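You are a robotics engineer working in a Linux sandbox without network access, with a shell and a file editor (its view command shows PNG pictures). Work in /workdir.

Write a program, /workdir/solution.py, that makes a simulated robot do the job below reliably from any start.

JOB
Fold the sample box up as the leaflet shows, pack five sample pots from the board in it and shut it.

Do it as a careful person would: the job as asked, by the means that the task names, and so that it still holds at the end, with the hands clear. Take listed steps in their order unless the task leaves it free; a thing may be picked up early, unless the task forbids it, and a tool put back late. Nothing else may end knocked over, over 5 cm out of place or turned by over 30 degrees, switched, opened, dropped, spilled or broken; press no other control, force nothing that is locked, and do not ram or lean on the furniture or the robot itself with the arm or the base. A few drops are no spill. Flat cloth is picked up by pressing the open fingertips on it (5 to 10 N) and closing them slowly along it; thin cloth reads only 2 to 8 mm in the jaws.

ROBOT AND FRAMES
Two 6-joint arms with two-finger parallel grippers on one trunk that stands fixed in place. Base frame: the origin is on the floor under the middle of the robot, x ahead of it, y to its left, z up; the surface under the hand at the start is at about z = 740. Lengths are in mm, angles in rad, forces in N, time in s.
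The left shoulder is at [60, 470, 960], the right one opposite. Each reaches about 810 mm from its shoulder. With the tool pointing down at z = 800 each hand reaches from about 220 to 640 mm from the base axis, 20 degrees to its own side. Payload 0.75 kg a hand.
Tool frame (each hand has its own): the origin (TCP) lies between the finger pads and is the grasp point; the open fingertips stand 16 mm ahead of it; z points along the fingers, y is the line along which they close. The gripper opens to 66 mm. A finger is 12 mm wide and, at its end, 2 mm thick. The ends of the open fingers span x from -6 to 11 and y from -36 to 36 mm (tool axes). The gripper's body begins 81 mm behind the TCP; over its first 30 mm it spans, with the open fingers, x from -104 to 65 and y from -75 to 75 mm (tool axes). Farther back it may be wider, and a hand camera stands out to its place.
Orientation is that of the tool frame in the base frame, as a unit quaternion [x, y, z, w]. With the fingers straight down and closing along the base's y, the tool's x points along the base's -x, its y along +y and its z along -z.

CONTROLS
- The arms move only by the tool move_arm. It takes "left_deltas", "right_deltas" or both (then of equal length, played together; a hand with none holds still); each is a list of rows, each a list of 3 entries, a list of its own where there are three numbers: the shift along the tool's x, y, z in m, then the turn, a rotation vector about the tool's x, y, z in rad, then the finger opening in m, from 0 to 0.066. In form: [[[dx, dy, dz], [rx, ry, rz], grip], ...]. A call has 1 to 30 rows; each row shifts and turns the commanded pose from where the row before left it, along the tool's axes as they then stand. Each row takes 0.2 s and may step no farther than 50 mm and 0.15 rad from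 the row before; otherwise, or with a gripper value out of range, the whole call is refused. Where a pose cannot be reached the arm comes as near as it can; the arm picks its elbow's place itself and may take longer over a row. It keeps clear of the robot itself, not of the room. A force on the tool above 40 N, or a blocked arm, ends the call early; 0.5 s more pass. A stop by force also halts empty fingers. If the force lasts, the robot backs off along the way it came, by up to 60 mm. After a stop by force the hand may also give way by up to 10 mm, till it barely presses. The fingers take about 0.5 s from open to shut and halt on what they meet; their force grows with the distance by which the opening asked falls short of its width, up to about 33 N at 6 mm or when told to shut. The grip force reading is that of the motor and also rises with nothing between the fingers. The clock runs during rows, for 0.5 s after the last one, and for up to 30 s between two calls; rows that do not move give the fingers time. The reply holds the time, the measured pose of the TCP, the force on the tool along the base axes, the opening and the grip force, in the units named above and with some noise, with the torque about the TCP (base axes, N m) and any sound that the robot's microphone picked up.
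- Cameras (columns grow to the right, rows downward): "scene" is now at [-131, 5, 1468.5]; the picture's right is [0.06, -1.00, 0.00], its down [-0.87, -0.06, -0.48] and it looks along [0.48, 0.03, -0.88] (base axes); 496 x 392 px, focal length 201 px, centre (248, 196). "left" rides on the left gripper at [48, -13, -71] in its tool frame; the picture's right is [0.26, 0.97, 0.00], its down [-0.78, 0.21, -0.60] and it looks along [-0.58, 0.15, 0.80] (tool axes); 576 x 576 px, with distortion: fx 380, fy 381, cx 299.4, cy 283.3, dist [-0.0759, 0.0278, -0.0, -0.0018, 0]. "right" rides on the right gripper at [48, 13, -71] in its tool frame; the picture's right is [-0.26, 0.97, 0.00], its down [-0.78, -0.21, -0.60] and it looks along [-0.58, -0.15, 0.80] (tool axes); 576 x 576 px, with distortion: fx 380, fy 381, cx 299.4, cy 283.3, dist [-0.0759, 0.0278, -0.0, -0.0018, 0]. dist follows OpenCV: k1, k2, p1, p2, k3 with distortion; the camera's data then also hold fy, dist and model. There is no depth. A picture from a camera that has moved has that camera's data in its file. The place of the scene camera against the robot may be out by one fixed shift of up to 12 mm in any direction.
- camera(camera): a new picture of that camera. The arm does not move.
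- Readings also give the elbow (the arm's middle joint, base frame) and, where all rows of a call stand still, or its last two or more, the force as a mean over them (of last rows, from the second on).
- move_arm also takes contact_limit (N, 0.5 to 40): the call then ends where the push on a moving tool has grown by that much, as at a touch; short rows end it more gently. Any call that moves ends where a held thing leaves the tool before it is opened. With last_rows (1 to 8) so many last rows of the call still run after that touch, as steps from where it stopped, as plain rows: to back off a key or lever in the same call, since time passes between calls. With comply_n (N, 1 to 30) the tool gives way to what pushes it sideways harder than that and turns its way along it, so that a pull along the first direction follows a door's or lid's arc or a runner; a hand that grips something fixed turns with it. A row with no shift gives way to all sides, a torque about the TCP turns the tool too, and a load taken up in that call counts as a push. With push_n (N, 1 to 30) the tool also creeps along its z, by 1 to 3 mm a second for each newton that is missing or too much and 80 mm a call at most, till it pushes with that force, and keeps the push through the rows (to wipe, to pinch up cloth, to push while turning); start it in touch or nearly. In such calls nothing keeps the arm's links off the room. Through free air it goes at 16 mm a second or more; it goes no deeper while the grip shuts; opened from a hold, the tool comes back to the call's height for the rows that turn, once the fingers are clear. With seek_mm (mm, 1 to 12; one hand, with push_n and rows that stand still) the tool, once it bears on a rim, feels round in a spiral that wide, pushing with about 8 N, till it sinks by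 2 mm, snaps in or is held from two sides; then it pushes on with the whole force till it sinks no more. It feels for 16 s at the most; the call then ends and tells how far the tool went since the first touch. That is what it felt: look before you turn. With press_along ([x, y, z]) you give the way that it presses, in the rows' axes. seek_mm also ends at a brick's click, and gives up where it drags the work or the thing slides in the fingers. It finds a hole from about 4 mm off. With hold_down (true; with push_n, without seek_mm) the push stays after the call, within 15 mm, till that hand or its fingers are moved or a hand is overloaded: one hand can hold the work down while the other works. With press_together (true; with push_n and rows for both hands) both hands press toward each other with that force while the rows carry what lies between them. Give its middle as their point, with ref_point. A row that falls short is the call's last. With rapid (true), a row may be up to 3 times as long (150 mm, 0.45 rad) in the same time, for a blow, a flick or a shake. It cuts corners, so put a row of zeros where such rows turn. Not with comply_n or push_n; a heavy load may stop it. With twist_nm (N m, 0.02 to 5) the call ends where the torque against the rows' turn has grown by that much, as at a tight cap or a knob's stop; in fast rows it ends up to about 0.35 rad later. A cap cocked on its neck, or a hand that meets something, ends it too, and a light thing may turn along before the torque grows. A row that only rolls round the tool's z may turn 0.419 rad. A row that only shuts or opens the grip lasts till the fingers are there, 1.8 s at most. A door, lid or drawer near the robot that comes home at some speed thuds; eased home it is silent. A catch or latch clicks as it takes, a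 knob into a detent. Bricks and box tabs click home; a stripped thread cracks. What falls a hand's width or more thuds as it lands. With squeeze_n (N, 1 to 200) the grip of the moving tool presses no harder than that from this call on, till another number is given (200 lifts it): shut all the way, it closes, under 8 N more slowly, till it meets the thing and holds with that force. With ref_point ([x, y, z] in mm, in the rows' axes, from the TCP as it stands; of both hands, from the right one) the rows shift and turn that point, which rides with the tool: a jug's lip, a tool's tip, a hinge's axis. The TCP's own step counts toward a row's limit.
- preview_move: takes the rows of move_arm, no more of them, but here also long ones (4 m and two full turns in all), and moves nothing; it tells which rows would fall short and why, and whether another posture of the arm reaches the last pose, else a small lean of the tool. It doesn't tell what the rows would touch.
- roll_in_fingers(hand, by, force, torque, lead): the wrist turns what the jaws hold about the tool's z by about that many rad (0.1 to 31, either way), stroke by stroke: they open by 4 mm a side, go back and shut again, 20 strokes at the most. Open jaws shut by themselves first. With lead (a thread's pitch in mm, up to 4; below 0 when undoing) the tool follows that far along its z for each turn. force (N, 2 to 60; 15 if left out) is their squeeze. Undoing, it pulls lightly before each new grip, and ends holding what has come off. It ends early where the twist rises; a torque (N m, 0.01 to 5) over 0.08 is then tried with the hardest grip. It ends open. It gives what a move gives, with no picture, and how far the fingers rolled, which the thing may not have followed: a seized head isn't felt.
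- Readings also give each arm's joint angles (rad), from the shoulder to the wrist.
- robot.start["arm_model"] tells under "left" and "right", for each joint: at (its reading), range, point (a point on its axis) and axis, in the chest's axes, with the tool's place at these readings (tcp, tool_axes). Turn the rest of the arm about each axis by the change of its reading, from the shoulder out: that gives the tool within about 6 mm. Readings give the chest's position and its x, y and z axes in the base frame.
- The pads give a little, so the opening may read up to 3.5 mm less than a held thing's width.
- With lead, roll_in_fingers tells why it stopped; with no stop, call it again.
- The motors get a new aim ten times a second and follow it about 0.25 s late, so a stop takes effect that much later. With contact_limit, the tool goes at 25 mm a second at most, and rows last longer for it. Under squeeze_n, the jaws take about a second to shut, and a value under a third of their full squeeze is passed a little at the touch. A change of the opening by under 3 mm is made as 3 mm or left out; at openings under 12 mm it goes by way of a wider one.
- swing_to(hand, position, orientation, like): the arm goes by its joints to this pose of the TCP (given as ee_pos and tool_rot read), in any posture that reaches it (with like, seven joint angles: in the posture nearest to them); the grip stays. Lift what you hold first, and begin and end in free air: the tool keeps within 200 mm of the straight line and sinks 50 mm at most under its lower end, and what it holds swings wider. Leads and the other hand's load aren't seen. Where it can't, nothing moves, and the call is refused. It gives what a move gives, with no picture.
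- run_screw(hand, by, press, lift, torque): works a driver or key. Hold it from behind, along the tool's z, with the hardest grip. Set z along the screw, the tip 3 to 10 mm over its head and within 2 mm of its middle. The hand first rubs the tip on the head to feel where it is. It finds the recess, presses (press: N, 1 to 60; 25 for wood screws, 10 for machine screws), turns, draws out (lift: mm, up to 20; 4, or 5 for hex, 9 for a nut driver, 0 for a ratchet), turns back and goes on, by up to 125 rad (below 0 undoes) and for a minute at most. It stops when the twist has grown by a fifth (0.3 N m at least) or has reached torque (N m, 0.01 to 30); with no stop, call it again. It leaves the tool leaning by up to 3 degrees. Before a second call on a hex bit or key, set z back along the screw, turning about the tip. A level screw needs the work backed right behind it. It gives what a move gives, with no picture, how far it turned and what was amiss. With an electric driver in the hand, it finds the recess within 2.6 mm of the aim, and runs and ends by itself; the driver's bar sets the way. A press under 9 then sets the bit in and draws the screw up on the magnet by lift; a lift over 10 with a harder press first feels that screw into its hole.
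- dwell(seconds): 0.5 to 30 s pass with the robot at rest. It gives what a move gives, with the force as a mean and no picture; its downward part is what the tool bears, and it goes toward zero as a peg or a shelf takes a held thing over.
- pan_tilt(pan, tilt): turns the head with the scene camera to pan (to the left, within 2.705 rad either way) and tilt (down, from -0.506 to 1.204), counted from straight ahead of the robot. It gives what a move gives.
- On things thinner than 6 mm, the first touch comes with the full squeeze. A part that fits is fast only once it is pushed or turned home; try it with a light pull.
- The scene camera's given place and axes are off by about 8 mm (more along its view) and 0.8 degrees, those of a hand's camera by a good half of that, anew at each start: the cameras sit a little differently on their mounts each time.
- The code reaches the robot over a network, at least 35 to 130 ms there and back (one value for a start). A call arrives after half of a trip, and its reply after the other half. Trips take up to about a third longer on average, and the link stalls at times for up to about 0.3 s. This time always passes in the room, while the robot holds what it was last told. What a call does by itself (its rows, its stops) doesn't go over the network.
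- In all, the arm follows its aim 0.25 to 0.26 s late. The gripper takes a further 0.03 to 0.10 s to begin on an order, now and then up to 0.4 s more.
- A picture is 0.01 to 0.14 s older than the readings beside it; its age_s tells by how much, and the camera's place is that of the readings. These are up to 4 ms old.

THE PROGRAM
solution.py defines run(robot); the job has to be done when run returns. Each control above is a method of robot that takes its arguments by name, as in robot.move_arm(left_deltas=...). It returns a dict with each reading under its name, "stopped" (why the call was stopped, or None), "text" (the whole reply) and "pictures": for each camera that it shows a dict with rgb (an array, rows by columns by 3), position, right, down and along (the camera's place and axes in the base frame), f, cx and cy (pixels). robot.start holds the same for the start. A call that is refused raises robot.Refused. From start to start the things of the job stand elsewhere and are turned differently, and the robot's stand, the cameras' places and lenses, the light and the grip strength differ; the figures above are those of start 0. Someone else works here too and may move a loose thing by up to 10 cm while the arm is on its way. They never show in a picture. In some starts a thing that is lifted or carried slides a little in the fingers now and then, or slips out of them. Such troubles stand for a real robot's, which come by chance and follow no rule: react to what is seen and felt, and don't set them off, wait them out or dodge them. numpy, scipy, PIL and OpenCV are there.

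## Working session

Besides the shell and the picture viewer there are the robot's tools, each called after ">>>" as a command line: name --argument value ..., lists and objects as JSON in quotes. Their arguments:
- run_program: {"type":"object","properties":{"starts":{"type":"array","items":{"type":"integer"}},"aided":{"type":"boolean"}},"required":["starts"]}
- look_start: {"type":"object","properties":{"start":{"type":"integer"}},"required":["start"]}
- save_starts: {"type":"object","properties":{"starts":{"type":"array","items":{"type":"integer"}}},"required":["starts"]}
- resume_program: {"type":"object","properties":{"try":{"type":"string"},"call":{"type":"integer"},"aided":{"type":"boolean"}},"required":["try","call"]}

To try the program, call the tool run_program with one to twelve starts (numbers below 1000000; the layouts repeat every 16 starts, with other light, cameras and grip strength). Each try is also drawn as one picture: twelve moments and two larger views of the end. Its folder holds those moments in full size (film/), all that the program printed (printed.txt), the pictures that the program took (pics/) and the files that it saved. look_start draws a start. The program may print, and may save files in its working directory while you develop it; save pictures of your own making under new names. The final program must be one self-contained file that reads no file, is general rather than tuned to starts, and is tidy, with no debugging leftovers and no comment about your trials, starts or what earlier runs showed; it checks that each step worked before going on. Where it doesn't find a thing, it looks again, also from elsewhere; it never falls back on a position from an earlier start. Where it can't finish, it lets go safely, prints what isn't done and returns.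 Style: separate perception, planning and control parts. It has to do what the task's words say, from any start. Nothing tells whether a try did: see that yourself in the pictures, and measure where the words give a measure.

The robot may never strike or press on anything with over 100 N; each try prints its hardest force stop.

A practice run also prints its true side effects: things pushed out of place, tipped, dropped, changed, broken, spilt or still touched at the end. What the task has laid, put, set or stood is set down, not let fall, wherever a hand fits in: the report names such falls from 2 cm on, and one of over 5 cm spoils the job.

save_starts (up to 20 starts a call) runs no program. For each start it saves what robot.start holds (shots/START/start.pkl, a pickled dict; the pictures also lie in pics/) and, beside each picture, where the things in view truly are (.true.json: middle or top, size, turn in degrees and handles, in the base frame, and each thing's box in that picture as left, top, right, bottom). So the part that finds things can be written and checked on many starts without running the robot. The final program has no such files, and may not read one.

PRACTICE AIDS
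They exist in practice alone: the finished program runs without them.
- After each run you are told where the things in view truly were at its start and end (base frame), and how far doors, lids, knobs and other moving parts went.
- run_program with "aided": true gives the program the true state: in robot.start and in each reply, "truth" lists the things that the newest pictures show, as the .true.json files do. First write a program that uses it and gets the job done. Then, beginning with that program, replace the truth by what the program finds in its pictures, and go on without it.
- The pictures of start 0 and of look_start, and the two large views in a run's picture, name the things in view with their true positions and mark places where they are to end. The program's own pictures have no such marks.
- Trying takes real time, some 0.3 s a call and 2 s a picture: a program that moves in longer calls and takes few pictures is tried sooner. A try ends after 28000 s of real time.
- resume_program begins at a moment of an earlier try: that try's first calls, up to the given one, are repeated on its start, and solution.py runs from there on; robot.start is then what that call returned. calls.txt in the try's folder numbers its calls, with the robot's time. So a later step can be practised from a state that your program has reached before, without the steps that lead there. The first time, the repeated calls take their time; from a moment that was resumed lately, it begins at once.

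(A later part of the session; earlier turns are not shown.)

```bash
cd /workdir && cat src/c_plan.py
```

```text
# ======================================================================================================================
# Planning: room for the arms
# ======================================================================================================================

WRIST_REACH, BODY_MARGIN, HAND_MARGIN, FINGER_MARGIN, AMPLE = 597.0, 8.0, 14.0, 2.0, 20.0


@dataclass
class World:
    """All that is known of the table: places of box, board and leaflet, feet of loose pots, spots of packed ones."""
    box: Box
    board: np.ndarray
    leaflet: np.ndarray
    pots: list
    packed: list = field(default_factory=list)

    def fixtures(self):
        leaflet = [] if self.leaflet is None else leaflet_solids(self.leaflet)
        return [PLINTH, board_solid(self.board), *leaflet, *map(pot_solid, self.pots)]

    def contents(self):
        return [pot_solid(self.box.frame.out([x, y, CARD])) for x, y in self.packed]

    def bent(self, angles):
        return replace(self, box=self.box.bent(angles))

    def at(self, place):
        return replace(self, box=self.box.at(place))


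def joint_room(hand, joints):
    """For each posture, how far it is from the ends of the arm's range, in mm at the hand."""
    ends = np.minimum(joints - JOINT_RANGE[:, 0], JOINT_RANGE[:, 1] - joints).min(-1)
    upper = np.linalg.norm(UPPER_ARM)
    bend = joints[..., 2] - np.arctan2(UPPER_ARM[0], UPPER_ARM[2])
    stretch = np.sqrt(upper ** 2 + FOREARM ** 2 + 2 * upper * FOREARM * np.cos(bend))
    return np.minimum(200 * (ends - 0.09), WRIST_REACH - stretch)


def ball_room(balls, world, touching=()):
    """For each posture, the mm that hand and forearm have to spare. The fingers may touch the panels named."""
    clear = np.where(ON_FINGER, np.inf, balls[..., 2] - TABLE_Z - CARD)
    for solid in world.fixtures() + world.contents():
        clear = np.minimum(clear, solid.distance(balls))
    for name, solid in world.box.raised_solids().items():
        clear = np.minimum(clear, np.where(ON_FINGER & (name in touching), np.inf, solid.distance(balls)))
    clear = clear - BALL_RADII
    return np.where(ON_FINGER, 3 * (clear - FINGER_MARGIN), clear - BODY_MARGIN).min(-1)


def room_between(balls, others):
    """For each posture of one arm, the mm to spare from all the postures of the other."""
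    gaps = cdist(balls.reshape(-1, 3), others.reshape(-1, 3)) - np.tile(BALL_RADII, others[..., 0, 0].size)
    return (gaps.min(-1).reshape(balls.shape[:-1]) - BALL_RADII).min(-1) - HAND_MARGIN


def park_joints(hand):
    waist = 40.0 if hand == 'left' else 0.0
    return solve_arm(hand, SHOULDER[hand] + vectors(200 * cosd(waist), 200 * sind(waist), 80), hand_rot(waist + 90))


def plan_travel(hand, start, goal, gap, world, others):
    """Joint angles along a free way between two postures, lifting the arm as far as needed."""
    def spare(joints):
        balls = Arm(hand, joints).balls(gap)
        return np.minimum(ball_room(balls, world), room_between(balls, others))

    def lifted(joints, by):
        return joints - by * np.eye(6)[1]

    needed, park = min(6.0, spare(np.array([start, goal])).min() - 1), park_joints(hand)
    lifts = sorted(itertools.product((0, 0.12, 0.25, 0.4, 0.6), repeat=2), key=sum)
    routes = [[lifted(start, a), lifted(goal, b)] for a, b in lifts]
    routes += [[lifted(start, a), np.r_[start[0], park[1:3], start[3:]], np.r_[goal[0], park[1:3], goal[3:]], lifted(goal, b)]
               for a, b in lifts]
    for route in routes:
        if spare(polyline([start, *route, goal], 0.06)).min() >= needed:
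            return polyline([start, *route, goal], 0.17)[1:]
    raise Trouble(f'there is no free way for the {hand} arm')


def leaning(hand, points, lean, roll):
    """Fingers down, the wrist leaning toward the arm's shoulder."""
    x, y, _ = np.moveaxis(SHOULDER[hand] - points, -1, 0)
    return hand_rot(np.degrees(np.arctan2(y, x)), lean) @ turn(2, roll)


def plan_view(hand, seat, points, distance, world, others, near, taken=()):
    """A posture in which the hand's camera sees most of these points, from another side than in the views already taken."""
    target = points.mean(0)
    lean, roll, factor = grid(np.arange(-30, 46, 7.5), np.arange(-180, 180, 15.0), [0.8, 1.0, 1.25]).T
    rots = leaning(hand, target, lean, roll)
    along = rots @ seat.rot[:, 2]
    tcps = target - along * (distance * factor)[:, None] - rots @ seat.origin
    joints = solve_arm(hand, tcps, rots)
    rays = unit((points - tcps[:, None]) @ rots - seat.origin)
    fingers = hand_balls(FULL_GAP)[BALL_SIDES != 0] - seat.origin
    hidden = ((fingers ** 2).sum(-1) - (rays @ fingers.T) ** 2 < (HAND_BALLS[BALL_SIDES != 0, 3] + 3) ** 2).any(-1)
    seen = ~hidden & (np.abs(rays @ seat.rot[:, :2]).max(-1) < 0.7 * rays @ seat.rot[:, 2])
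    merit = (80 * seen.mean(-1) - 60 * np.hypot(along[:, 0], along[:, 1]) ** 2 - 50 * np.abs(factor - 1)
             - 4 * np.abs(joints - near).max(-1))
    for view in taken:
        merit += 25 * np.minimum(np.linalg.norm(rots[:, :, 0] - view.carrier().rot[:, 0], axis=-1), 1.4)
    reachable = np.flatnonzero(joint_room(hand, joints) > 5)
    balls = Arm(hand, joints[reachable]).balls(FULL_GAP)
    free = reachable[(ball_room(balls, world) > 12) & (room_between(balls, others) > 10)
                     & (balls[..., 2].min(-1) > TABLE_Z + 70)]
    return joints[free[np.argmax(merit[free])]] if len(free) else None


# ======================================================================================================================
# Planning: the strokes of each step, in the frame of the box
# ======================================================================================================================

@dataclass(eq=False)
class Way:
    """One way to do a step: named strokes, the panels that the fingers touch, and the panel angles passed through."""
    strokes: dict
    touching: tuple = ()
    stages: tuple = ({},)
    held_on: tuple = ()
    cost: float = 0.0
    frame: Frame = field(default_factory=lambda: Frame.flat(0, 0, 0))

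    def __post_init__(self):
        self.outline = sum((s[np.unique(np.linspace(0, len(s) - 1, 4).astype(int))] for s in self.strokes.values()),
                           next(iter(self.strokes.values()))[0]).placed(self.frame)


@dataclass
class Plan:
    """A way, the hand that takes it, and the pose in which the other hand holds the box down."""
    way: Way
    hand: str
    merit: float
    hold: Stroke = None


def on_flap(radius, angle, inward=0.0):
    """In the frame of a crease, a point of its flap."""
    return vectors(-radius * cosd(angle) + inward * sind(angle), 0, CARD / 2 + radius * sind(angle) + inward * cosd(angle))


def seating(flip, lean):
    """One finger comes down beyond a flap's edge, and the hand tilts till the other one stands behind the crease."""
    outer = vectors(4 - FULL_GAP + 1, 0, 0)
    return {'descend': Stroke.of_tip(outer + vectors(0, 0, [75, 45, 22, 12]), hand_rot(0, -5, lean, flip), FULL_GAP, -flip),
            'seat': Stroke.of_tip(outer, hand_rot(0, SEAT_TILTS, lean, flip), FULL_GAP, -flip, force=-14 * Z)}


def pumping(length, starts, flip, lean):
    """The outer finger takes the flap by its edge, and the hand rocks on the inner one to lift it.

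    The flap keeps a part of each lift, so that the next one, from the next of these angles, takes it higher."""
    anchor, push, strokes = vectors(4, 0, CARD), -20 * Z, {}
    for number, start in enumerate(starts):
        to_edge = on_flap(length, start + np.linspace(0, PUMP, 12), -CARD / 2) - anchor
        slopes = np.degrees(np.arctan2(to_edge[:, 2], -to_edge[:, 0]))
        tilts = slopes - slopes[0] + LEVEL_TILT + start / 20
        gaps = np.linalg.norm(to_edge, axis=1) * cosd(slopes - tilts)
        closing = np.r_[FULL_GAP, ramp(FULL_GAP, gaps[0], 5), [gaps[0]] * 3]
        rots, opening = hand_rot(0, tilts, lean, flip), np.minimum(gaps[-1] + 3 + 5 * np.arange(9), FULL_GAP)
        strokes[f'pinch {number}'] = Stroke.of_tip(anchor, rots[0], closing, flip,
                                                   np.where(closing > gaps[0], closing, gaps[0] - OVERCLOSE), push)
        strokes[f'rock {number}'] = Stroke.of_tip(anchor, rots[1:], gaps[1:], flip, gaps[1:] - OVERCLOSE, push)
        strokes[f'ease {number}'] = Stroke.of_tip(anchor, hand_rot(0, np.linspace(tilts[-1], 2, 9), lean, flip), opening,
                                                  flip, force=0.7 * push)
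    return strokes


def forking(length, flip, lean):
    """From the end of the prising, the fingers go round the lifted flap and shut on it."""
    tilt, gap, lifted, radius = -30.0, 34.0, 19.0, length - 16
    upward, across = vectors(sind(tilt), 0, cosd(tilt)), vectors(cosd(tilt), 0, -sind(tilt))
    beside = on_flap(length, lifted, -CARD / 2) - 3 * across
    under = beside - upward * (beside[2] - 3) / upward[2]
    share = np.linspace(0, 1, 9)[1:]
    fork = Stroke.of_tip(np.linspace(vectors(4 - FULL_GAP, 0, 9), under, 9)[1:], hand_rot(0, 4 + (tilt - 4) * share, lean, flip),
                         FULL_GAP + (gap - FULL_GAP) * share ** 2, -flip)
    gaps = np.maximum(gap * (1 - 1.2 * share), 0)
    shut = Stroke.of_tip(np.linspace(under + across * gap / 2, on_flap(radius, 90 + tilt), 9)[1:],
                         hand_rot(0, tilt, lean, flip), gaps)
    return {'fork': fork, 'shut': shut + shut[[-1, -1]]}, radius


def swinging(radius, start, end, flip, lean, gap=0.0):
    angles = ramp(start, end, 6)
    return Stroke.of_tip(on_flap(radius, angles), hand_rot(0, angles - 90, lean, flip), gap)


def creasing(start, peak, flip, lean):
    """With a standing flap between the fingers, one goes down on the parent and the other presses the flap toward it."""
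    anchor, push = vectors(44, 0, CARD), -18 * Z
    over = Stroke.of_tip(anchor + 10 * Z, hand_rot(0, 3, lean, flip), FULL_GAP, flip)
    to_flap = np.r_[vectors([-64, -60], 0, [8, 14]), on_flap(23, ramp(70, peak, 8), -CARD / 2) - anchor]
    crease = Stroke.of_tip(anchor, hand_rot(0, np.degrees(np.arctan2(to_flap[:, 2], -to_flap[:, 0])), lean, flip),
                           np.linalg.norm(to_flap, axis=1), flip, force=push)
    part = Stroke.of_tip(np.linspace(start, anchor + 10 * Z, 7)[1:], hand_rot(0, np.linspace(-15, 3, 7)[1:], lean, flip),
                         np.minimum(np.linspace(0, 80, 7)[1:], FULL_GAP), flip)
    return {'part': part, 'anchor': over.shifted(-10 * Z), 'crease': crease,
            'leave': crease[::-2].pushing(push / 2) + over + over.onward(70 * Z, 20)}


LEVEL_TILT, SEAT_TILTS = -np.degrees(np.arcsin(CARD / FULL_GAP)), np.arange(-5, 1.1, 0.5)
PUMP, OVERCLOSE, SWING, EAR_PEAK = 43.0, 11.0, 128.0, 122.0
FLAP_PEAKS = {'left side': SWING, 'right side': SWING, 'inner wall': 168.0, 'left lid wing': 172.0,
              'right lid wing': 172.0, 'lid flap': 172.0}
LEANS = (0, -12, 12, -24, 24)


@functools.cache
def flap_ways(name):
    """Ways to fold a flap while its parent lies flat."""
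    panel, peak, ways = PANELS[name], FLAP_PEAKS[name], []
    for along, flip, lean in itertools.product((0, -22, 22), (1, -1), LEANS):
        fork, radius = forking(panel.length, flip, lean)
        strokes = {**seating(flip, lean), **pumping(panel.length, (0, 10, 18) if name == 'inner wall' else (0, 17), flip, lean), **fork, 'fold': swinging(radius, 60, SWING, flip, lean),
                   'return': swinging(radius, SWING, 76, flip, lean)}
        if peak > SWING:
            strokes.update(creasing(on_flap(radius, 76), peak, flip, lean))
        else:
            opened = strokes['return'][[-1] * 3].opened(30)
            strokes['leave'] = opened + opened.onward(60 * Z, 20)
        ways.append(Way(strokes, (name,), ({name: 60}, {name: SWING}), (), abs(along) / 8 + abs(lean) / 3,
                        panel.frame @ Frame.flat(0, along, 0)))
    return tuple(ways)


@functools.cache
def ear_ways(name):
    """One finger stands inside the ear, and the other comes round it from outside and takes the ear along.

    The first sweep keeps the finger flat on the ear, so that it cannot push the side wall over and jam the ear."""
    ear, side = PANELS[name], PANELS[PANELS[name].parent]
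    outward, onward = -side.frame.rot[:, 0], -ear.frame.rot[:, 0]
    corner, push = vectors(side.crease[0], ear.crease[1], CARD), -18 * Z

    def beside_ear(radius, angle, clear):
        radius, angle, clear = (np.reshape(value, (-1, 1)) for value in (radius, angle, clear))
        return (corner + radius * (cosd(angle) * onward - sind(angle) * outward)
                + clear * (sind(angle) * onward + cosd(angle) * outward))

    def sweeping(anchor, outer, tilt, flip):
        x, y, _ = (anchor - outer).T
        return Stroke.of_tip(anchor, hand_rot(np.degrees(np.arctan2(y, x)), tilt, 0, flip),
                             np.minimum(np.hypot(x, y), FULL_GAP), flip)

    first, second, ways = beside_ear(47, 56, -CARD / 2)[0], beside_ear(28, EAR_PEAK, -CARD / 2)[0], []
    early, late = np.r_[0, 0, 0, 0, 0, ramp(0, 56, 6)], np.r_[26, 26, 26, ramp(26, EAR_PEAK, 8)]
    for flip in (1, -1):
        bend = sweeping(first, beside_ear(47 * cosd(56 - early), early, np.r_[27, 20, 13, 8, [3] * 11]), 3, flip)
        fold = sweeping(second, beside_ear(28, late, np.r_[30, 22, 15, np.interp(late[3:], [26, 100], [10, 0])]), 6, flip)
        across = Stroke.of_tip(np.linspace(first, second, 5) + 10 * Z, Slerp([0, 4], Rotation.from_matrix(
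            [bend.rot[0], fold.rot[0]]))(range(5)).as_matrix(), FULL_GAP, flip)
        back = sweeping(second, beside_ear(28, np.linspace(EAR_PEAK, 60, 6), np.linspace(8, 16, 6)), 6, flip)
        strokes = {'descend': bend[[0] * 3].shifted(vectors(0, 0, [75, 45, 15])), 'anchor 0': bend[0],
                   'sweep 0': bend.pushing(push), 'return 0': bend[-3::-3].pushing(0.7 * push) + across, 'anchor 1': fold[0],
                   'sweep 1': (fold + replace(fold[[-1] * 3], grip=np.zeros(3))).pushing(push),
                   'return 1': back.pushing(0.7 * push) + back.onward(70 * Z, 18)}
        ways.append(Way(strokes, (name, ear.parent), tuple({name: angle} for angle in (0, 60, EAR_PEAK))))
    return tuple(ways)


FRONT = ('front wall', 'wall top', 'inner wall', 'left front ear', 'right front ear')


@functools.cache
def front_ways():
    """Ways to raise the front wall by the ridge that the folded inner wall makes."""
    ways = []
    for along, flip, lean in itertools.product((0, -15, 15), (1, -1), LEANS[:3]):
        strokes = {**seating(flip, lean), **pumping(RIDGE, FRONT_PUMPS, flip, lean)}
        strokes['leave'] = strokes[f'ease {len(FRONT_PUMPS) - 1}'].onward(100 * Z, 18).pushing(0)
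        ways.append(Way(strokes, FRONT, ({},), (), abs(along) / 8 + abs(lean) / 3,
                        PANELS['front wall'].frame @ Frame.flat(0, along, 0)))
    return tuple(ways)


RIDGE, FRONT_PUMPS = 57.6, (0, 17, 27, 34)


def grip_ways(box):
    """Ways to take the box by a wall that stands, or to drag the flat blank with a fingertip."""
    ways = []
    for name in ('left side', 'right side'):
        angle = box.angles[name]
        for along, flip, lean in itertools.product((0, -30, 30), (1, -1), (0, -20, 20)) if angle > 50 else ():
            rot = hand_rot(0, angle - 90, lean, flip)
            descend = Stroke.of_tip(on_flap(30, angle) + vectors(0, 0, [60, 35, 15, 0]), rot, 34)
            strokes = {'descend': descend, 'hold': descend[[-1] * 4].opened(0), 'leave': descend[[3, 3, 3, 2, 1, 0]]}
            ways.append(Way(strokes, (name,), cost=abs(along) / 8 + abs(lean) / 3,
                            frame=PANELS[name].frame @ Frame.flat(0, along, 0)))
    for heading, y in itertools.product(range(0, 360, 45), (30, 60)) if not ways else ():
        descend = Stroke.of_tip(vectors(0, y, CARD + np.array([70, 40, 20, 10])), hand_rot(heading))
        ways.append(Way({'descend': descend, 'hold': descend[-1].shifted(-10 * Z), 'leave': descend[::-1]}))
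    return ways


HOLD_SPOTS = {'back wall': grid([-80, 0, 80], [105]), 'lid': grid([-80, 0, 80], [150, 195, 240]),
              'left lid wing': grid([-116], [175, 220]), 'right lid wing': grid([116], [175, 220])}


def plan_hold(hand, world, way, others):
    """The best pose in which a hand can press the box on the table while the other hand takes its way."""
    spots = np.concatenate([HOLD_SPOTS[name] for name in way.held_on])
    spot, lean, roll = grid(np.arange(len(spots)), [0, 15, 30, 42], [0, 45, 90, 135, 180, -135, -90, -45]).T
    points = world.box.frame.out(vectors(*spots[spot.astype(int)].T, CARD))
    poses = Stroke.of_tip(points, leaning(hand, points, lean, roll))
    joints = solve_arm(hand, poses.tcp, poses.rot)
    spare, cost = joint_room(hand, joints), lean / 8 + np.linalg.norm(spots, axis=1)[spot.astype(int)] / 40 + np.abs(joints[:, 5])
    for stage in (*way.stages, None):
        left = np.flatnonzero(spare >= 0)
        if not len(left):
            return None, -np.inf
        balls = Arm(hand, joints[left]).balls(0.0)
        spare[left] = np.minimum(spare[left], room_between(balls, others) if stage is None else ball_room(balls, world.bent(stage)))
    best = np.argmax(np.where(spare >= 0, np.minimum(spare, AMPLE) - cost, -np.inf))
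    return (poses[int(best)], spare[best]) if spare[best] >= 0 else (None, -np.inf)


def rim_room(world, stages):
    """The mm that the box has to spare from the other things while it passes through these stages."""
    rim = np.concatenate([world.box.bent(stage).rim(25) for stage in stages])
    rim = rim[rim[:, 2] > TABLE_Z + 2 * CARD]
    return min(solid.distance(rim).min() for solid in world.fixtures()) - BODY_MARGIN if len(rim) else np.inf


def choose(ways, world, enough=np.inf, hands=HANDS):
    """The best plan that these ways offer where the box now is, or the first with enough room; None if there is none."""
    ranked, box_room = [], rim_room(world, ways[0].stages)
    for way, hand in itertools.product(ways, hands) if box_room >= 0 else ():
        path = way.outline.placed(world.box.frame)
        joints = solve_arm(hand, path.tcp, path.rot)
        spare = min(joint_room(hand, joints).min(), box_room, AMPLE, *-3 * TABLE.distance(path.tip[path.tip[:, 2] < TABLE_Z + 5]))
        if spare >= 0 and np.abs(np.diff(joints, axis=0)).max() < np.pi:
            ranked.append((spare - way.cost, spare, way, hand, joints))
    best = None
    for merit, spare, way, hand, joints in sorted(ranked, key=lambda entry: -entry[0]):
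        if best and (best.merit >= merit or best.merit + best.way.cost >= enough):
            break
        balls, hold = Arm(hand, joints).balls(way.outline.gap), None
        spare = min(spare, *(ball_room(balls, world.bent(stage), way.touching).min() for stage in way.stages))
        if way.held_on and spare >= 0:
            hold, hold_room = plan_hold(OTHER[hand], world, way, balls)
            spare = min(spare, hold_room)
        if spare >= 0 and (not best or spare - way.cost > best.merit):
            best = Plan(way, hand, spare - way.cost, hold)
    return best


# ======================================================================================================================
# Planning: where the box has to stand for a step, and how it gets there
# ======================================================================================================================

MAP_CORNER, MAP_CELL, MAP_SIZE = np.array([-150.0, -700.0]), 5.0, np.array([250, 350])
YAW_TO_MM, PASSING_ROOM, GOOD_ROOM, HOLDER_REACH = 3.0, 14.0, 8.0, 700.0
REACH_RADII, REACH_YAWS = np.arange(100, 900, 20.0), np.arange(-180, 181, 7.5)


def thinned(points, spacing):
    """One low and one high point, at most, of each square of this size."""
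    return points[np.unique(np.c_[np.round(points[:, :2] / spacing), points[:, 2] > 20], axis=0, return_index=True)[1]]


class Floor:
    """Where on the table the box has room in its present shape, and the shortest ways to there."""

    def __init__(self, world, may_turn):
        cells = MAP_CORNER + MAP_CELL * grid(*map(np.arange, MAP_SIZE))
        layers = [np.min([solid.distance(vectors(*cells.T, TABLE_Z + height)) for solid in world.fixtures()], axis=0)
                  for height in (2, 40)]
        self.map = np.reshape(layers, (2, *MAP_SIZE))
        self.rim = thinned(world.box.frame.into(world.box.rim(20)), 14)
        here, self.step = world.box.place, 15.0 if may_turn else 6.0
        axes = [now + self.step * np.arange(min(0, np.ceil((low - now) / self.step)), max(0, (high - now) // self.step) + 1)
                for now, (low, high) in zip(here, [(280, 660), (-150, 600)])]
        axes.append(here[2] + np.arange(0, 360 if may_turn else 1, self.step / YAW_TO_MM))
        self.places = grid(*axes)
        self.start = int(np.argmin(np.linalg.norm(self.places - here, axis=1)))
        self.room, overhang = self.survey(self.rim, self.places)
        self.lengths, self.before = dijkstra(self.link(list(map(len, axes)), overhang), directed=False, indices=self.start,
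                                             return_predecessors=True)

    def work_room(self, box, way, places):
        """For each place, a guess at the room that the raised panels and the hand leave in a step."""
        rim = box.frame.into(np.concatenate([box.bent(stage).rim(25) for stage in way.stages]))
        wrists = way.outline.tcp - 90 * way.outline.rot[..., 2]
        return np.minimum(self.survey(thinned(rim[rim[:, 2] > 20], 20), places)[0] - BODY_MARGIN,
                          self.survey(thinned(wrists, 30), places)[0] - 35)

    def survey(self, rim, places):
        """For each place, the mm between points of the box and the other things, and how far they overhang the table."""
        rooms, overhangs = [], []
        for some in np.array_split(places, len(places) // 4000 + 1):
            points = rim[:, :2] @ np.swapaxes(turn(2, some[:, 2])[:, :2, :2], 1, 2) + some[:, None, :2]
            cells = np.clip(np.round((points - MAP_CORNER) / MAP_CELL).astype(int), 0, MAP_SIZE - 1)
            rooms.append(self.map[(rim[:, 2] > 20).astype(int), cells[..., 0], cells[..., 1]].min(-1, initial=99))
            overhangs.append((np.abs(points - TABLE.frame.origin[:2]) - TABLE.half[:2]).max((1, 2), initial=0))
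        return np.concatenate(rooms), np.concatenate(overhangs)

    def link(self, shape, overhang):
        toll = 1 + np.maximum(PASSING_ROOM - self.room, 0) / 2 + np.maximum(30 - self.room, 0) / 30 + overhang / 100
        free, nodes = self.room >= min(self.room[self.start] - 2, 1), np.arange(len(toll)).reshape(shape)
        pairs = [(nodes[1:], nodes[:-1], 1), (nodes[:, 1:], nodes[:, :-1], 1), (nodes[1:, 1:], nodes[:-1, :-1], 1.4),
                 (nodes[1:, :-1], nodes[:-1, 1:], 1.4), (nodes, np.roll(nodes, 1, axis=2), 1)]
        one, other, length = (np.concatenate([np.broadcast_to(pair[i], pair[0].shape).ravel() for pair in pairs]) for i in range(3))
        kept = free[one] & free[other]
        return coo_matrix(((self.step * length * (toll[one] + toll[other]) / 2)[kept], (one[kept], other[kept])), (len(toll),) * 2)

    def path_to(self, node):
        """Places from where the box is to one of the places, in as few straight legs as leave it the room."""
        nodes = [node]
        while nodes[0] != self.start:
            nodes.insert(0, self.before[nodes[0]])
        corners, scale = self.places[nodes], np.array([1, 1, YAW_TO_MM])
        corners[:, 2] = np.unwrap(corners[:, 2], period=360)
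        path, first = [corners[:1]], 0
        while first < len(nodes) - 1:
            for last in range(len(nodes) - 1, first, -1):
                leg = ramp(corners[first] * scale, corners[last] * scale, 12) / scale
                if self.survey(self.rim, leg)[0].min() >= min(self.room[nodes[first:last + 1]].min(), PASSING_ROOM) - 1:
                    break
            path.append(leg)
            first = last
        return np.concatenate(path)


@functools.cache
def reach_table(ways):
    """The room that an arm has in the best of these ways, by distance and yaw of the box as seen from its shoulder."""
    places = grid(SHOULDER['left'][0] + REACH_RADII, SHOULDER['left'][1:2], REACH_YAWS)
    rots, origins = turn(2, places[:, 2:]), vectors(places[:, :1], places[:, 1:2], TABLE_Z)
    best = np.full(len(places), -40.0)
    for way in sorted(ways, key=lambda way: way.cost):
        marks, chosen = np.c_[way.outline.tcp, 200 * way.outline.rot.reshape(-1, 9)], [0]
        for _ in range(6):
            chosen.append(np.argmax(cdist(marks, marks[chosen]).min(-1)))
        poses, open_ = way.outline[sorted(chosen)], best < AMPLE - way.cost
        joints = solve_arm('left', rotate(rots[open_], poses.tcp) + origins[open_], rots[open_] @ poses.rot)
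        spare = np.where(np.ptp(joints[..., 3:], axis=1).max(-1) < 3.6, joint_room('left', joints).min(-1), -40)
        best[open_] = np.maximum(best[open_], np.minimum(spare, 2 * AMPLE) - way.cost)
    return best.reshape(len(REACH_RADII), -1)


def reach_at(ways, places):
    """A quick guess at the merit of the best plan for each of many places of the box."""
    best = np.full(len(places), -np.inf)
    for hand in HANDS:
        x, y = (places[:, :2] - SHOULDER[hand][:2]).T
        at = [(np.hypot(x, y) - REACH_RADII[0]) / np.diff(REACH_RADII)[0],
              (wrap(places[:, 2] - np.degrees(np.arctan2(y, x))) - REACH_YAWS[0]) / np.diff(REACH_YAWS)[0]]
        merit = map_coordinates(reach_table(ways), at, order=1, mode='nearest')
        if ways[0].held_on:
            spots = np.concatenate([HOLD_SPOTS[name] for name in ways[0].held_on])
            spots = spots @ np.swapaxes(turn(2, places[:, 2])[:, :2, :2], 1, 2) + places[:, None, :2]
            merit = np.minimum(merit, HOLDER_REACH - np.linalg.norm(spots - SHOULDER[OTHER[hand]][:2], axis=-1).min(-1))
        best = np.maximum(best, merit)
    return best


def plan_station(world, agenda, tries=60):
    """A path to the place from which most of the coming steps can be done. The agenda lists groups of steps in order."""
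    def worth(merits):
        total, onward, merits = 0.0, True, iter(merits)
        for group in agenda:
            group = np.array([next(merits) for _ in group])
            total = total + onward * (np.clip(group / GOOD_ROOM, 0, 1) * (1 + np.clip(group, 0, AMPLE) / 100)).sum(0)
            onward = onward & (group >= GOOD_ROOM).all(0)
        return total

    floor, steps = Floor(world, bool(world.box.raised_solids())), sum(agenda, [])
    nodes = np.flatnonzero(np.isfinite(floor.lengths))
    places, tolls = floor.places[nodes], floor.lengths[nodes] / 1500 + np.maximum(1 - floor.room[nodes] / PASSING_ROOM, 0)
    guesses, stages = [], itertools.accumulate((step.result for step in steps), Box.bent, initial=world.box)
    for step, box in zip(steps, stages):
        guesses.append(np.minimum(reach_at(step.ways, places), floor.work_room(box, step.ways[0], places)))
    guesses = np.array(guesses)
    hopes, best, best_worth = np.where(worth(guesses) > 0, worth(guesses) - tolls, -np.inf), None, -np.inf
    for attempt in range(tries):
        at = np.argmax(hopes)
        if hopes[at] <= best_worth + attempt / tries:
            break
        merits, there = np.full(len(steps), -1.0), world.at(places[at])
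        for number, step in enumerate(steps):
            hoped = np.r_[merits[:number], guesses[number:, at]]
            if worth(hoped) > worth(np.r_[merits[:number], -1, hoped[number + 1:]]):
                plan = choose(step.ways, there, AMPLE - 5)
                merits[number] = max(plan.merit, 0.5) if plan else -1
            there = there.bent(step.result)
        if worth(merits) > 0 and worth(merits) - tolls[at] > best_worth:
            best, best_worth = nodes[at], worth(merits) - tolls[at]
        apart = np.hypot(np.linalg.norm(places[:, :2] - places[at, :2], axis=1), YAW_TO_MM * wrap(places[:, 2] - places[at, 2]))
        hopes -= (hopes[at] - worth(merits) + tolls[at]) * np.exp(-(apart / 70) ** 2)
        hopes[apart < 25] = -np.inf
    return None if best is None else floor.path_to(best)


def plan_slide(world, path):
    """The hold with which the box can be moved farthest along a path, and the part of the path that it allows."""
    best = (1, np.inf, None)
    for way, hand in itertools.product(grip_ways(world.box), HANDS):
        held = way.strokes['hold'][-1].placed(way.frame)
        rots = turn(2, path[:, 2])
        joints = solve_arm(hand, rotate(rots, held.tcp) + vectors(*path[:, :2].T, TABLE_Z), rots @ held.rot)
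        spare = np.where(np.abs(np.diff(joints, axis=0, prepend=joints[:1])).max(-1) < 0.6, joint_room(hand, joints), -1)
        if spare[:2].min() >= 0:
            spare = np.minimum(spare, ball_room(Arm(hand, joints).balls(34.0), world.at((5000, 0, 0))))
        count = int(np.argmax(np.r_[spare, -1] < 0))
        merit = min(*spare[:count], AMPLE, AMPLE) - way.cost
        if (count, merit) > best[:2] and all(choose([way], world.at(path[i]), hands=[hand]) for i in (0, count - 1)):
            best = (count, merit, Plan(way, hand, merit))
    return best[2], path[:best[0]]


@dataclass
class Step:
    """A step of the folding: its name, the ways to do it, and the angles at which it leaves the panels."""
    name: str
    kind: str
    result: dict

    @property
    def ways(self):
        return {'flap': flap_ways, 'ear': ear_ways, 'front': lambda name: front_ways()}[self.kind](self.name)


def flap_step(name):
    return Step(name, 'flap', {name: SET_SHARE * FLAP_PEAKS[name]})


FOLDING = [[flap_step(f'{side} side') for side in HANDS],
           [Step(name, 'ear', {name: SET_SHARE * EAR_PEAK}) for name in PANELS if 'ear' in name],
           [flap_step('inner wall')],
           [Step('front wall', 'front', {'front wall': 45})],
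           [flap_step(name) for name in ('left lid wing', 'right lid wing', 'lid flap')]]
```

```bash
cd /workdir && cat src/d_control.py src/e_job.py dev/h.py dev/x3.py
```

```text
# ======================================================================================================================
# Control
# ======================================================================================================================

SAG = np.array([0.0, 2.1, 2.0, 6.0, 3.0, 0.0]) / 1000
FRICTION = np.array([0.3, 5.6, 4.5, 2.3, 3.3, 2.5]) / 1000
FRICTION_PER_LOAD = np.array([0.0, 1.0, 1.0, 5.0, 3.0, 0.0]) / 1000
ROW_SHIFT, ROW_TURN, ROW_JOINT, ROWS_PER_CALL = 42.0, 0.14, 0.17, 30


@dataclass
class Servo:
    """What is known of one arm: the joint angles ordered and aimed at, and the way that each joint last went."""
    ordered: np.ndarray
    aim: np.ndarray
    grip: float
    drift: np.ndarray = field(default_factory=lambda: np.zeros(6))
    in_step: bool = False


class Rig:
    """Moves the soft arms to true poses, allowing for their calibration, sag, friction and load."""

    def __init__(self, robot):
        self.robot, self.reading = robot, robot.start
        self.calibration = first_calibrations(robot.start)
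        self.servo = {hand: Servo(self.read_joints(hand), self.read_joints(hand), self.gap(hand)) for hand in HANDS}

    def read_joints(self, hand):
        return read_joints(self.reading, hand)

    def joints(self, hand):
        return self.read_joints(hand) + self.calibration[hand].joints

    def gap(self, hand):
        return read_gap(self.reading, hand)

    def balls(self, hand):
        return Arm(hand, self.joints(hand)).balls(self.gap(hand))[None]

    def force(self, hand):
        return np.array(self.reading[hand + '_ft_force'], float)

    def torque(self, hand):
        return np.array(self.reading[hand + '_torque'], float)

    def pose(self, hand, side=0):
        """Where the hand truly is, as a stroke of one pose."""
        arm, gap = Arm(hand, self.joints(hand)), self.gap(hand)
        tip = arm.tcp + self.calibration[hand].shift + arm.rot @ fingertip(arm.rot, side, gap)
        return Stroke.of_tip(tip, arm.rot, gap, side, self.servo[hand].grip)

    def locate(self, hand, stroke):
        """Where the point of the hand truly is that the stroke's last pose has as its tip."""
        now = self.pose(hand)
        return now.tcp[0] + now.rot[0] @ stroke.rot[-1].T @ (stroke.tip[-1] - stroke.tcp[-1])

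    def follow(self, hand, stroke, **options):
        """Plays a stroke; tells whether it ran to its end."""
        calibration = self.calibration[hand]
        joints = solve_arm(hand, stroke.tcp - calibration.shift, stroke.rot)
        if joint_room(hand, joints).min() < -15:
            raise Trouble(f'a pose is beyond the reach of the {hand} arm')
        load = Arm(hand, joints).torques(stroke.tip - calibration.shift, stroke.force)
        return self.follow_joints(hand, joints, stroke.grip, load, **options)

    def follow_joints(self, hand, joints, grips, load=0.0, **options):
        servo, aims = self.servo[hand], joints - self.calibration[hand].joints
        weights = Arm(hand, joints).weight_torques()
        orders = aims + load / JOINT_STIFFNESS - SAG * weights
        rows = []
        for aim, order, weight, grip in zip(aims, orders, weights, np.broadcast_to(grips, len(aims))):
            servo.drift = np.clip(servo.drift + (aim - servo.aim) / 0.004, -1, 1)
            order = np.clip(order + servo.drift * (FRICTION + FRICTION_PER_LOAD * np.abs(weight)),
                            JOINT_RANGE[:, 0] + 0.002, JOINT_RANGE[:, 1] - 0.002)
            rows += self.rows_between(hand, servo.ordered, order, grip)
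            servo.aim, servo.ordered, servo.grip = aim, order, float(grip)
        for first in range(0, len(rows), ROWS_PER_CALL):
            if not self.call('move_arm', **{hand + '_deltas': rows[first:first + ROWS_PER_CALL]}, **options):
                return False
        return True

    @staticmethod
    def rows_between(hand, start, end, grip):
        for count in itertools.count(max(1, int(np.ceil(np.abs(end - start).max() / ROW_JOINT)))):
            arm = Arm(hand, np.linspace(start, end, count + 1))
            back = np.swapaxes(arm.rot[:-1], 1, 2)
            shifts, turns = rotate(back, np.diff(arm.tcp, axis=0)), to_rotvec(back @ arm.rot[1:])
            if np.linalg.norm(shifts, axis=1).max() <= ROW_SHIFT and np.linalg.norm(turns, axis=1).max() <= ROW_TURN:
                return [[list(shift / 1000), list(by), float(grip) / 1000] for shift, by in zip(shifts, turns)]

    def call(self, control, **arguments):
        try:
            self.reading = getattr(self.robot, control)(**arguments)
        except self.robot.Refused as refusal:
            for hand in HANDS:
                self.lose_step(hand)
            raise Trouble(f'{control} was refused: {refusal}') from None
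        if self.reading['stopped']:
            for hand in HANDS:
                self.lose_step(hand)
        return not self.reading['stopped']

    def lose_step(self, hand):
        """The robot's own aim for this hand is no longer known exactly."""
        servo = self.servo[hand]
        servo.ordered = servo.aim = self.read_joints(hand)
        servo.in_step = False

    def regain_step(self, hand):
        """In free air, sets the robot's aim to the one on record, which rows can only change by steps."""
        servo = self.servo[hand]
        if not servo.in_step:
            arm = Arm(hand, servo.ordered)
            servo.in_step = self.call('swing_to', hand=hand, position=arm.tcp.tolist(),
                                      orientation=Rotation.from_matrix(arm.rot).as_quat().tolist())

    def move(self, hand, stroke, **options):
        if not self.follow(hand, stroke, **options):
            raise Trouble(f'the {hand} hand was stopped: {self.reading["stopped"]}')

    def wait(self, seconds):
        self.call('dwell', seconds=seconds)

    def press(self, hand, pose, newtons):
        """Lowers a fingertip from just above onto the level surface that the pose names, and presses on it."""
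        calibration = self.calibration[hand]
        self.move(hand, pose[[0] * 3].shifted(vectors(0, 0, [6, 3, 0])) + pose.pushing(-newtons / 2 * Z)
                  + pose[[0, 0]].pushing(-newtons * Z))
        found = self.locate(hand, pose)[2] - pose.tip[0, 2]
        if abs(found) > 8 or self.force(hand)[2] < newtons / 4:
            raise Trouble(f'the {hand} hand did not come to press where it should')
        calibration.shift = calibration.shift - Z * found
        self.servo[hand].aim = self.read_joints(hand)

    def picture(self, camera):
        self.wait(0.5)
        reply = self.robot.camera(camera=camera)
        return View(camera, reply['pictures'][camera], self.reading, self.calibration)


# ======================================================================================================================
# The job
# ======================================================================================================================

SETTING_TIME, WELL_SEEN = 6.0, 0.6


class Bench:
    """Keeps the picture of the world up to date, and moves the hands about in it."""

    def __init__(self, robot):
        self.rig, self.world = Rig(robot), None

    def travel(self, hand, joints, grip):
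        rig = self.rig
        rig.regain_step(hand)
        route = plan_travel(hand, rig.joints(hand), joints, max(grip, rig.gap(hand)), self.world, rig.balls(OTHER[hand]))
        if not rig.follow_joints(hand, route, grip):
            raise Trouble(f'the {hand} arm was stopped on its way: {rig.reading["stopped"]}')

    def park(self, hand):
        if np.abs(self.rig.joints(hand) - park_joints(hand))[:3].max() > 0.1:
            self.travel(hand, park_joints(hand), self.rig.servo[hand].grip)

    def reach(self, hand, stroke):
        """Travels to where a stroke begins."""
        self.travel(hand, solve_arm(hand, stroke.tcp[0] - self.rig.calibration[hand].shift, stroke.rot[0]), stroke.grip[0])

    def view(self, hand, points, distance, taken=()):
        rig = self.rig
        joints = plan_view(hand, rig.calibration[hand].seat, points, distance, self.world, rig.balls(OTHER[hand]),
                           rig.joints(hand), taken)
        if joints is None:
            raise Trouble(f'the {hand} camera cannot be brought over the place')
        self.travel(hand, joints, FULL_GAP)
        return rig.picture(hand)

    def survey(self):
        rig = self.rig
        for hand in HANDS:
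            rig.regain_step(hand)
            rig.follow_joints(hand, park_joints(hand)[None], FULL_GAP)
        scene = rig.picture('scene')
        blank = find_blank(scene)
        self.world = self.surroundings(scene, blank.box)
        views = [scene]
        for hand in HANDS:
            taken = []
            for distance in (330, 260, 260, 300):
                view = self.view(hand, blank.box.rim(50), distance, taken)
                if not taken:
                    find_mount(view)
                align(view, blank, 7)
                sighting = Sighting(view, blank, self.world.fixtures())
                adjust([sighting], [(view.nudge, 0, (25, 25, 25, 4, 4, 4))], (12, 8, 5, 3))
                taken.append(view)
                if sighting.agreement().mean() > 0.6:
                    views.append(view)
                    calibrate(views, blank)
            self.park(hand)
        self.world = self.surroundings(scene, blank.box)

    def surroundings(self, scene, box):
        pots = find_pots(scene, (420, 0), (230, 480), 2 * BOARD_HALF[2], 0.5)
        return World(box, find_board(scene, pots), find_leaflet(scene), pots)

    def look(self):
        """Finds the box anew, in the shape that it is held to have."""
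        hand, taken = min(HANDS, key=lambda hand: np.linalg.norm(SHOULDER[hand] - self.world.box.frame.origin)), []
        self.park(OTHER[hand])
        for attempt in range(4):
            if attempt % 2:
                self.park(hand)
                self.world.box, _ = self.sight(self.rig.picture('scene'), 250, 180)
            taken.append(self.view(hand, self.world.box.rim(50), 350, taken))
            box, share = self.sight(taken[-1], 54, 24)
            if share > WELL_SEEN:
                self.world.box = box
                return
        raise Trouble('the box is not to be seen as it should be')

    def sight(self, view, reach=0, sweep=0):
        screens = self.world.fixtures()[1:]
        return find_box(view, self.world.box, screens, reach, sweep) if reach else fit_box([view], self.world.box, screens)


class Job(Bench):
    def placed(self, plan):
        frame = self.world.box.frame @ plan.way.frame
        return {name: stroke.placed(frame) for name, stroke in plan.way.strokes.items()}

    def begin(self, plan):
        """Brings the hands to their work, and gives the strokes for where the box is then seen to be."""
        rig, other = self.rig, OTHER[plan.hand]
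        self.park(other)
        self.reach(plan.hand, self.placed(plan)['descend'])
        self.world.box, share = self.sight(rig.picture(plan.hand))
        if plan.hold:
            self.reach(other, plan.hold.shifted(70 * Z))
            rig.move(other, plan.hold.shifted(70 * Z).onward(-58 * Z, 20))
            rig.press(other, plan.hold, 20)
        return self.placed(plan)

    def let_go(self, plan):
        if plan.hold:
            self.rig.move(OTHER[plan.hand], plan.hold + plan.hold.onward(70 * Z, 15))
            self.park(OTHER[plan.hand])

    def prise(self, plan, strokes):
        """Lifts a flap off the table; gives the turn by which the hand was found to be out of level."""
        rig, hand = self.rig, plan.hand
        axis = (self.world.box.frame @ plan.way.frame).rot[:, 1]
        seat = strokes['seat']
        rig.move(hand, strokes['descend'])
        rig.press(hand, seat[0], 14)
        for row in range(1, len(seat)):
            rig.move(hand, seat[row])
            if rig.torque(hand) @ axis < 0:
                break
        bias = from_rotvec(np.radians(SEAT_TILTS[row] - 0.6 - LEVEL_TILT) * axis)
        self.note('seat', SEAT_TILTS[row])
        lifts, needed = 0, sum(name.startswith('pinch') for name in strokes)
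        for _ in range(needed + 3):
            rock = strokes[f'rock {lifts}'].turned(bias)
            rig.move(hand, strokes[f'pinch {lifts}'].turned(bias), squeeze_n=11)
            pinched = rig.gap(hand)
            rig.move(hand, rock)
            rig.wait(1.5)
            held = rig.gap(hand) > rock.grip[-1] + 2.5
            self.note('rock', pinched, rig.gap(hand), rock.grip[-1])
            rig.move(hand, strokes[f'ease {lifts}'].turned(bias))
            self.note('eased')
            lifts += held
            if lifts == needed:
                return bias
        raise Trouble('the edge keeps slipping off the finger')

    def fold_flap(self, plan, step):
        rig, hand = self.rig, plan.hand
        strokes = self.begin(plan)
        bias = self.prise(plan, strokes)
        rig.move(hand, strokes['fork'].turned(bias))
        rig.move(hand, strokes['shut'].turned(bias), squeeze_n=25)
        self.note('shut', rig.gap(hand))
        rig.move(hand, strokes['fold'].turned(bias))
        rig.wait(SETTING_TIME)
        self.note('swung')
        rig.move(hand, strokes['return'].turned(bias))
        if 'crease' in strokes:
            rig.move(hand, strokes['part'].turned(bias))
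            self.note('parted')
            rig.press(hand, strokes['anchor'].turned(bias), 18)
            self.trace('crease', hand, strokes['crease'].turned(bias), 2)
            rig.wait(SETTING_TIME)
            self.note('peak')
        rig.move(hand, strokes['leave'].turned(bias))
        self.world = self.world.bent(step.result)
        self.look()

    def fold_ear(self, plan, step):
        rig, hand, name = self.rig, plan.hand, step.name
        strokes = self.begin(plan)
        rig.move(hand, strokes['descend'])
        for sweep, seconds in enumerate((2, SETTING_TIME)):
            rig.press(hand, strokes[f'anchor {sweep}'], 18)
            self.trace('sweep', hand, strokes[f'sweep {sweep}'], 2, squeeze_n=20)
            rig.wait(seconds)
            rig.move(hand, strokes[f'return {sweep}'])
            self.note('back')
        self.let_go(plan)
        self.world = self.world.bent({name: SET_SHARE * EAR_PEAK})
        self.look()

    def fold_front(self, plan, step):
        strokes = self.begin(plan)
        bias = self.prise(plan, strokes)
        self.rig.move(plan.hand, strokes['leave'].turned(bias))
        self.world = self.world.bent(step.result)
        self.look()

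    def slide(self, plan, places):
        """Takes hold of the box and moves it through these places."""
        rig, hand = self.rig, plan.hand
        strokes = self.begin(plan)
        home = self.world.box.frame.inverse()
        rig.move(hand, strokes['descend'])
        if plan.way.touching:
            rig.move(hand, strokes['hold'], squeeze_n=25)
            held = strokes['hold'][-1].shifted(2 * Z)
        else:
            rig.press(hand, strokes['hold'], 12)
            held = strokes['hold']
        self.note('held', rig.gap(hand))
        path = [held.placed(on_table(place) @ home) for place in places[1:]]
        path = sum(path[1:], path[0])
        if not plan.way.touching:
            path = path.pushing(6 * unit(np.diff(path.tip, axis=0, prepend=held.tip)) - 12 * Z)
        rig.move(hand, path)
        self.world = self.world.at(places[-1])
        rig.move(hand, self.placed(plan)['leave'])
        self.look()

    def move_box(self, agenda):
        path = plan_station(self.world, agenda)
        if path is None:
            raise Trouble('there is no place on the table where the next step can be done')
        self.note('station', path[-1])
        while len(path) > 1:
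            plan, part = plan_slide(self.world, path)
            if not plan:
                raise Trouble('the box cannot be moved on')
            self.slide(plan, part)
            path = path[len(part) - 1:]

    def next_step(self, agenda):
        for least in (GOOD_ROOM, -np.inf):
            plans = [(choose(step.ways, self.world, AMPLE - 5), step) for step in agenda[0]]
            plans = [(plan, step) for plan, step in plans if plan and plan.merit >= least]
            if plans:
                return max(plans, key=lambda entry: entry[0].merit)
            self.move_box(agenda)
        raise Trouble('no way')


# ---- development harness ----
import pickle,glob,io,time,os,traceback
np.set_printoptions(precision=1,suppress=True,linewidth=220)
G=globals()
class Pk(pickle.Pickler):
    def persistent_id(s,o):
        if isinstance(o,type) and G.get(o.__name__) is o and o.__module__==Trouble.__module__: return o.__name__
        if isinstance(o,Spy): return 'ROBOT'
class Up(pickle.Unpickler):
    robot=None
    def persistent_load(s,n): return s.robot if n=='ROBOT' else G[n]
def dumps(o): f=io.BytesIO();Pk(f).dump(o);return f.getvalue()
def loads(b,robot=None): u=Up(io.BytesIO(b));u.robot=robot;return u.load()
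def ab(k): return ''.join(w[0] for w in k.split()).upper() if k!='lid' else 'LID'
class Spy:
    def __init__(s,robot):
        s.r,s.Refused,s.start,s.truth,s.n=robot,robot.Refused,robot.start,{},0;s.take(robot.start)
    def take(s,r):
        pots=[t for t in r.get('truth') or [] if t['name']=='sample pot' and 'centre' in t]
        if pots: s.truth['pots']=pots
        for t in r.get('truth') or []: s.truth[t['name'].replace('sample box ','')]=t
        s.time=r.get('time',getattr(s,'time',0));s.last=r
    def __getattr__(s,k):
        f=getattr(s.r,k)
        def g(**kw):
            r=f(**kw);s.n+=1;s.take(r)
            if r.get('stopped'): print('   STOP',s.n,k,r['stopped'])
            if 'short' in r.get('text',''): print('   SHORT',s.n,[l for l in r['text'].split('\n') if 'short' in l][0][:160])
            return r
        return g
    def box(s):
        t=s.truth['sample box'];return Box(*t['centre'][:2],t['yaw'],{n:s.truth.get(n,{}).get('now',0.) for n in list(PANELS)[1:]})
LAST={}
def show(b):
    ch={k:a for k,a in b.angles.items() if abs(a-LAST.get(k,0))>1.5};LAST.update(ch)
    return f"{b.x:.0f},{b.y:.0f},{b.yaw:.0f} "+' '.join(f'{ab(k)}:{a:.0f}' for k,a in ch.items())
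class Dev(Job):
    cheat=False;quiet=False
    def __init__(s,robot,prev=None):
        s.spy=Spy(robot);s.marks={};s.looks=[];s.stage=None;s.extra={}
        if not(prev and robot.start.get('time',1)>0): Job.__init__(s,s.spy)
        else:
            s.marks=pickle.load(open(glob.glob(f'/workdir/runs/{prev:03d}_*/marks.pkl')[0],'rb'))
            s.stage=min(s.marks,key=lambda k:abs(s.marks[k][0]-robot.start['time']));t,s.spy.n,b=s.marks[s.stage]
            print('resume',s.stage,t,robot.start['time']);st,T=loads(b,s.spy);s.__dict__.update(st);s.spy.truth={**T,**s.spy.truth}
            s.marks={k:v for k,v in s.marks.items() if v[0]<=t}
    def state(s): return {k:v for k,v in s.__dict__.items() if k not in('spy','marks','looks','stage')}
    def mark(s,name):
        r=s.rig.reading;s.rig.reading={k:v for k,v in r.items() if k!='pictures'}
        s.marks[name]=(s.spy.time,s.spy.n,dumps((s.state(),s.spy.truth)));s.rig.reading=r
        print(f'== {name} call {s.spy.n} t {s.spy.time:.0f}',show(s.spy.box()) if 'sample box' in s.spy.truth else '')
    def do(s,name,f,*a):
        if name in s.marks: return
        f(*a);s.mark(name)
    def note(s,tag,*v):
        if not s.quiet: print('  ',tag,*[x if isinstance(x,str) else np.round(x,1) for x in v],'|',show(s.spy.box()) if 'sample box' in s.spy.truth else '')
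    def tip(s,tag,hand,side=0):
        F=s.spy.box().frame;p=s.rig.pose(hand,side);s.note(f'{tag} {hand[0]}',F.into(p.tip[0]),s.rig.force(hand)@F.rot,s.rig.gap(hand))
    def trace(s,tag,hand,stroke,parts=1,**kw):
        for rows in np.array_split(np.arange(len(stroke)),parts):
            part=stroke[rows];s.rig.move(hand,part,**kw);F=s.world.box.frame
            s.note(tag,F.into(part.tip[-1]).round(),'err',(s.rig.locate(hand,part)-part.tip[-1])@F.rot,'F',(s.rig.force(hand)@F.rot).round(),s.rig.gap(hand))
            snd=[l for l in s.spy.last['text'].split('\n') if 'click' in l or 'sound' in l or 'hear' in l]
            if snd: print('   ',snd,{k:v for k,v in s.spy.last.items() if 'sound' in k or 'hear' in k})
    def sight(s,view,reach=0,sweep=0):
        aided='sample box' in s.spy.truth
        s.looks.append(dumps(dict(n=s.spy.n,world=s.world,reach=reach,truth=s.spy.box() if aided else None,views=[packview(view)])))
        if aided and s.cheat: s.world.box=s.world.box.bent(s.spy.box().angles)
        b,share=Job.sight(s,view,reach,sweep)
        if aided:
            t=s.spy.box();d=b.place-t.place;d[2]=wrap(d[2])
            if not s.quiet: print('   fit',s.spy.n,view.camera[0],reach,f'{share:.2f}',d,' '.join(f'{ab(k)}:{a-t.angles[k]:+.0f}' for k,a in b.angles.items() if abs(a-t.angles[k])>3))
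            if s.cheat: b=b.bent(t.angles)
        return b,share
    def folding(s,groups):
        while True:
            agenda=[g for g in ([st for st in g if st.name not in s.marks] for g in FOLDING) if g]
            if not agenda or not any(st in g for g in FOLDING[:groups] for st in agenda[0]): return
            n=s.spy.n;plan,step=s.next_step(agenda)
            if s.spy.n>n: s.mark(f'before {step.name}')
            print('  plan',step.name,plan.hand,round(plan.merit),plan.way.cost)
            s.do(step.name,getattr(s,'fold_'+step.kind),plan,step)
    def save(s):
        pickle.dump(s.marks,open('marks.pkl','wb'));pickle.dump(s.looks,open('looks.pkl','wb'))
def packview(v):
    d=dict(v.__dict__);d['tones']=cv2.imencode('.jpg',np.clip(np.exp(v.tones)-10,0,255).round().astype(np.uint8),[1,97,cv2.IMWRITE_JPEG_SAMPLING_FACTOR,cv2.IMWRITE_JPEG_SAMPLING_FACTOR_444])[1];d['blind']=np.packbits(v.blind);return d
def unpackview(d):
    v=View.__new__(View);v.__dict__.update(d);v.tones=np.log(cv2.imdecode(d['tones'],1).astype(np.float32)+10);v.blind=np.unpackbits(d['blind'])[:v.tones[...,0].size].reshape(v.tones.shape[:2])>0;return v
def run(robot):
    j=Dev(robot,36);j.cheat=True;rig=j.rig
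    try:
        j.do('survey',j.survey);j.folding(4)
    except Exception: traceback.print_exc(limit=-2)
    finally: j.save()
```

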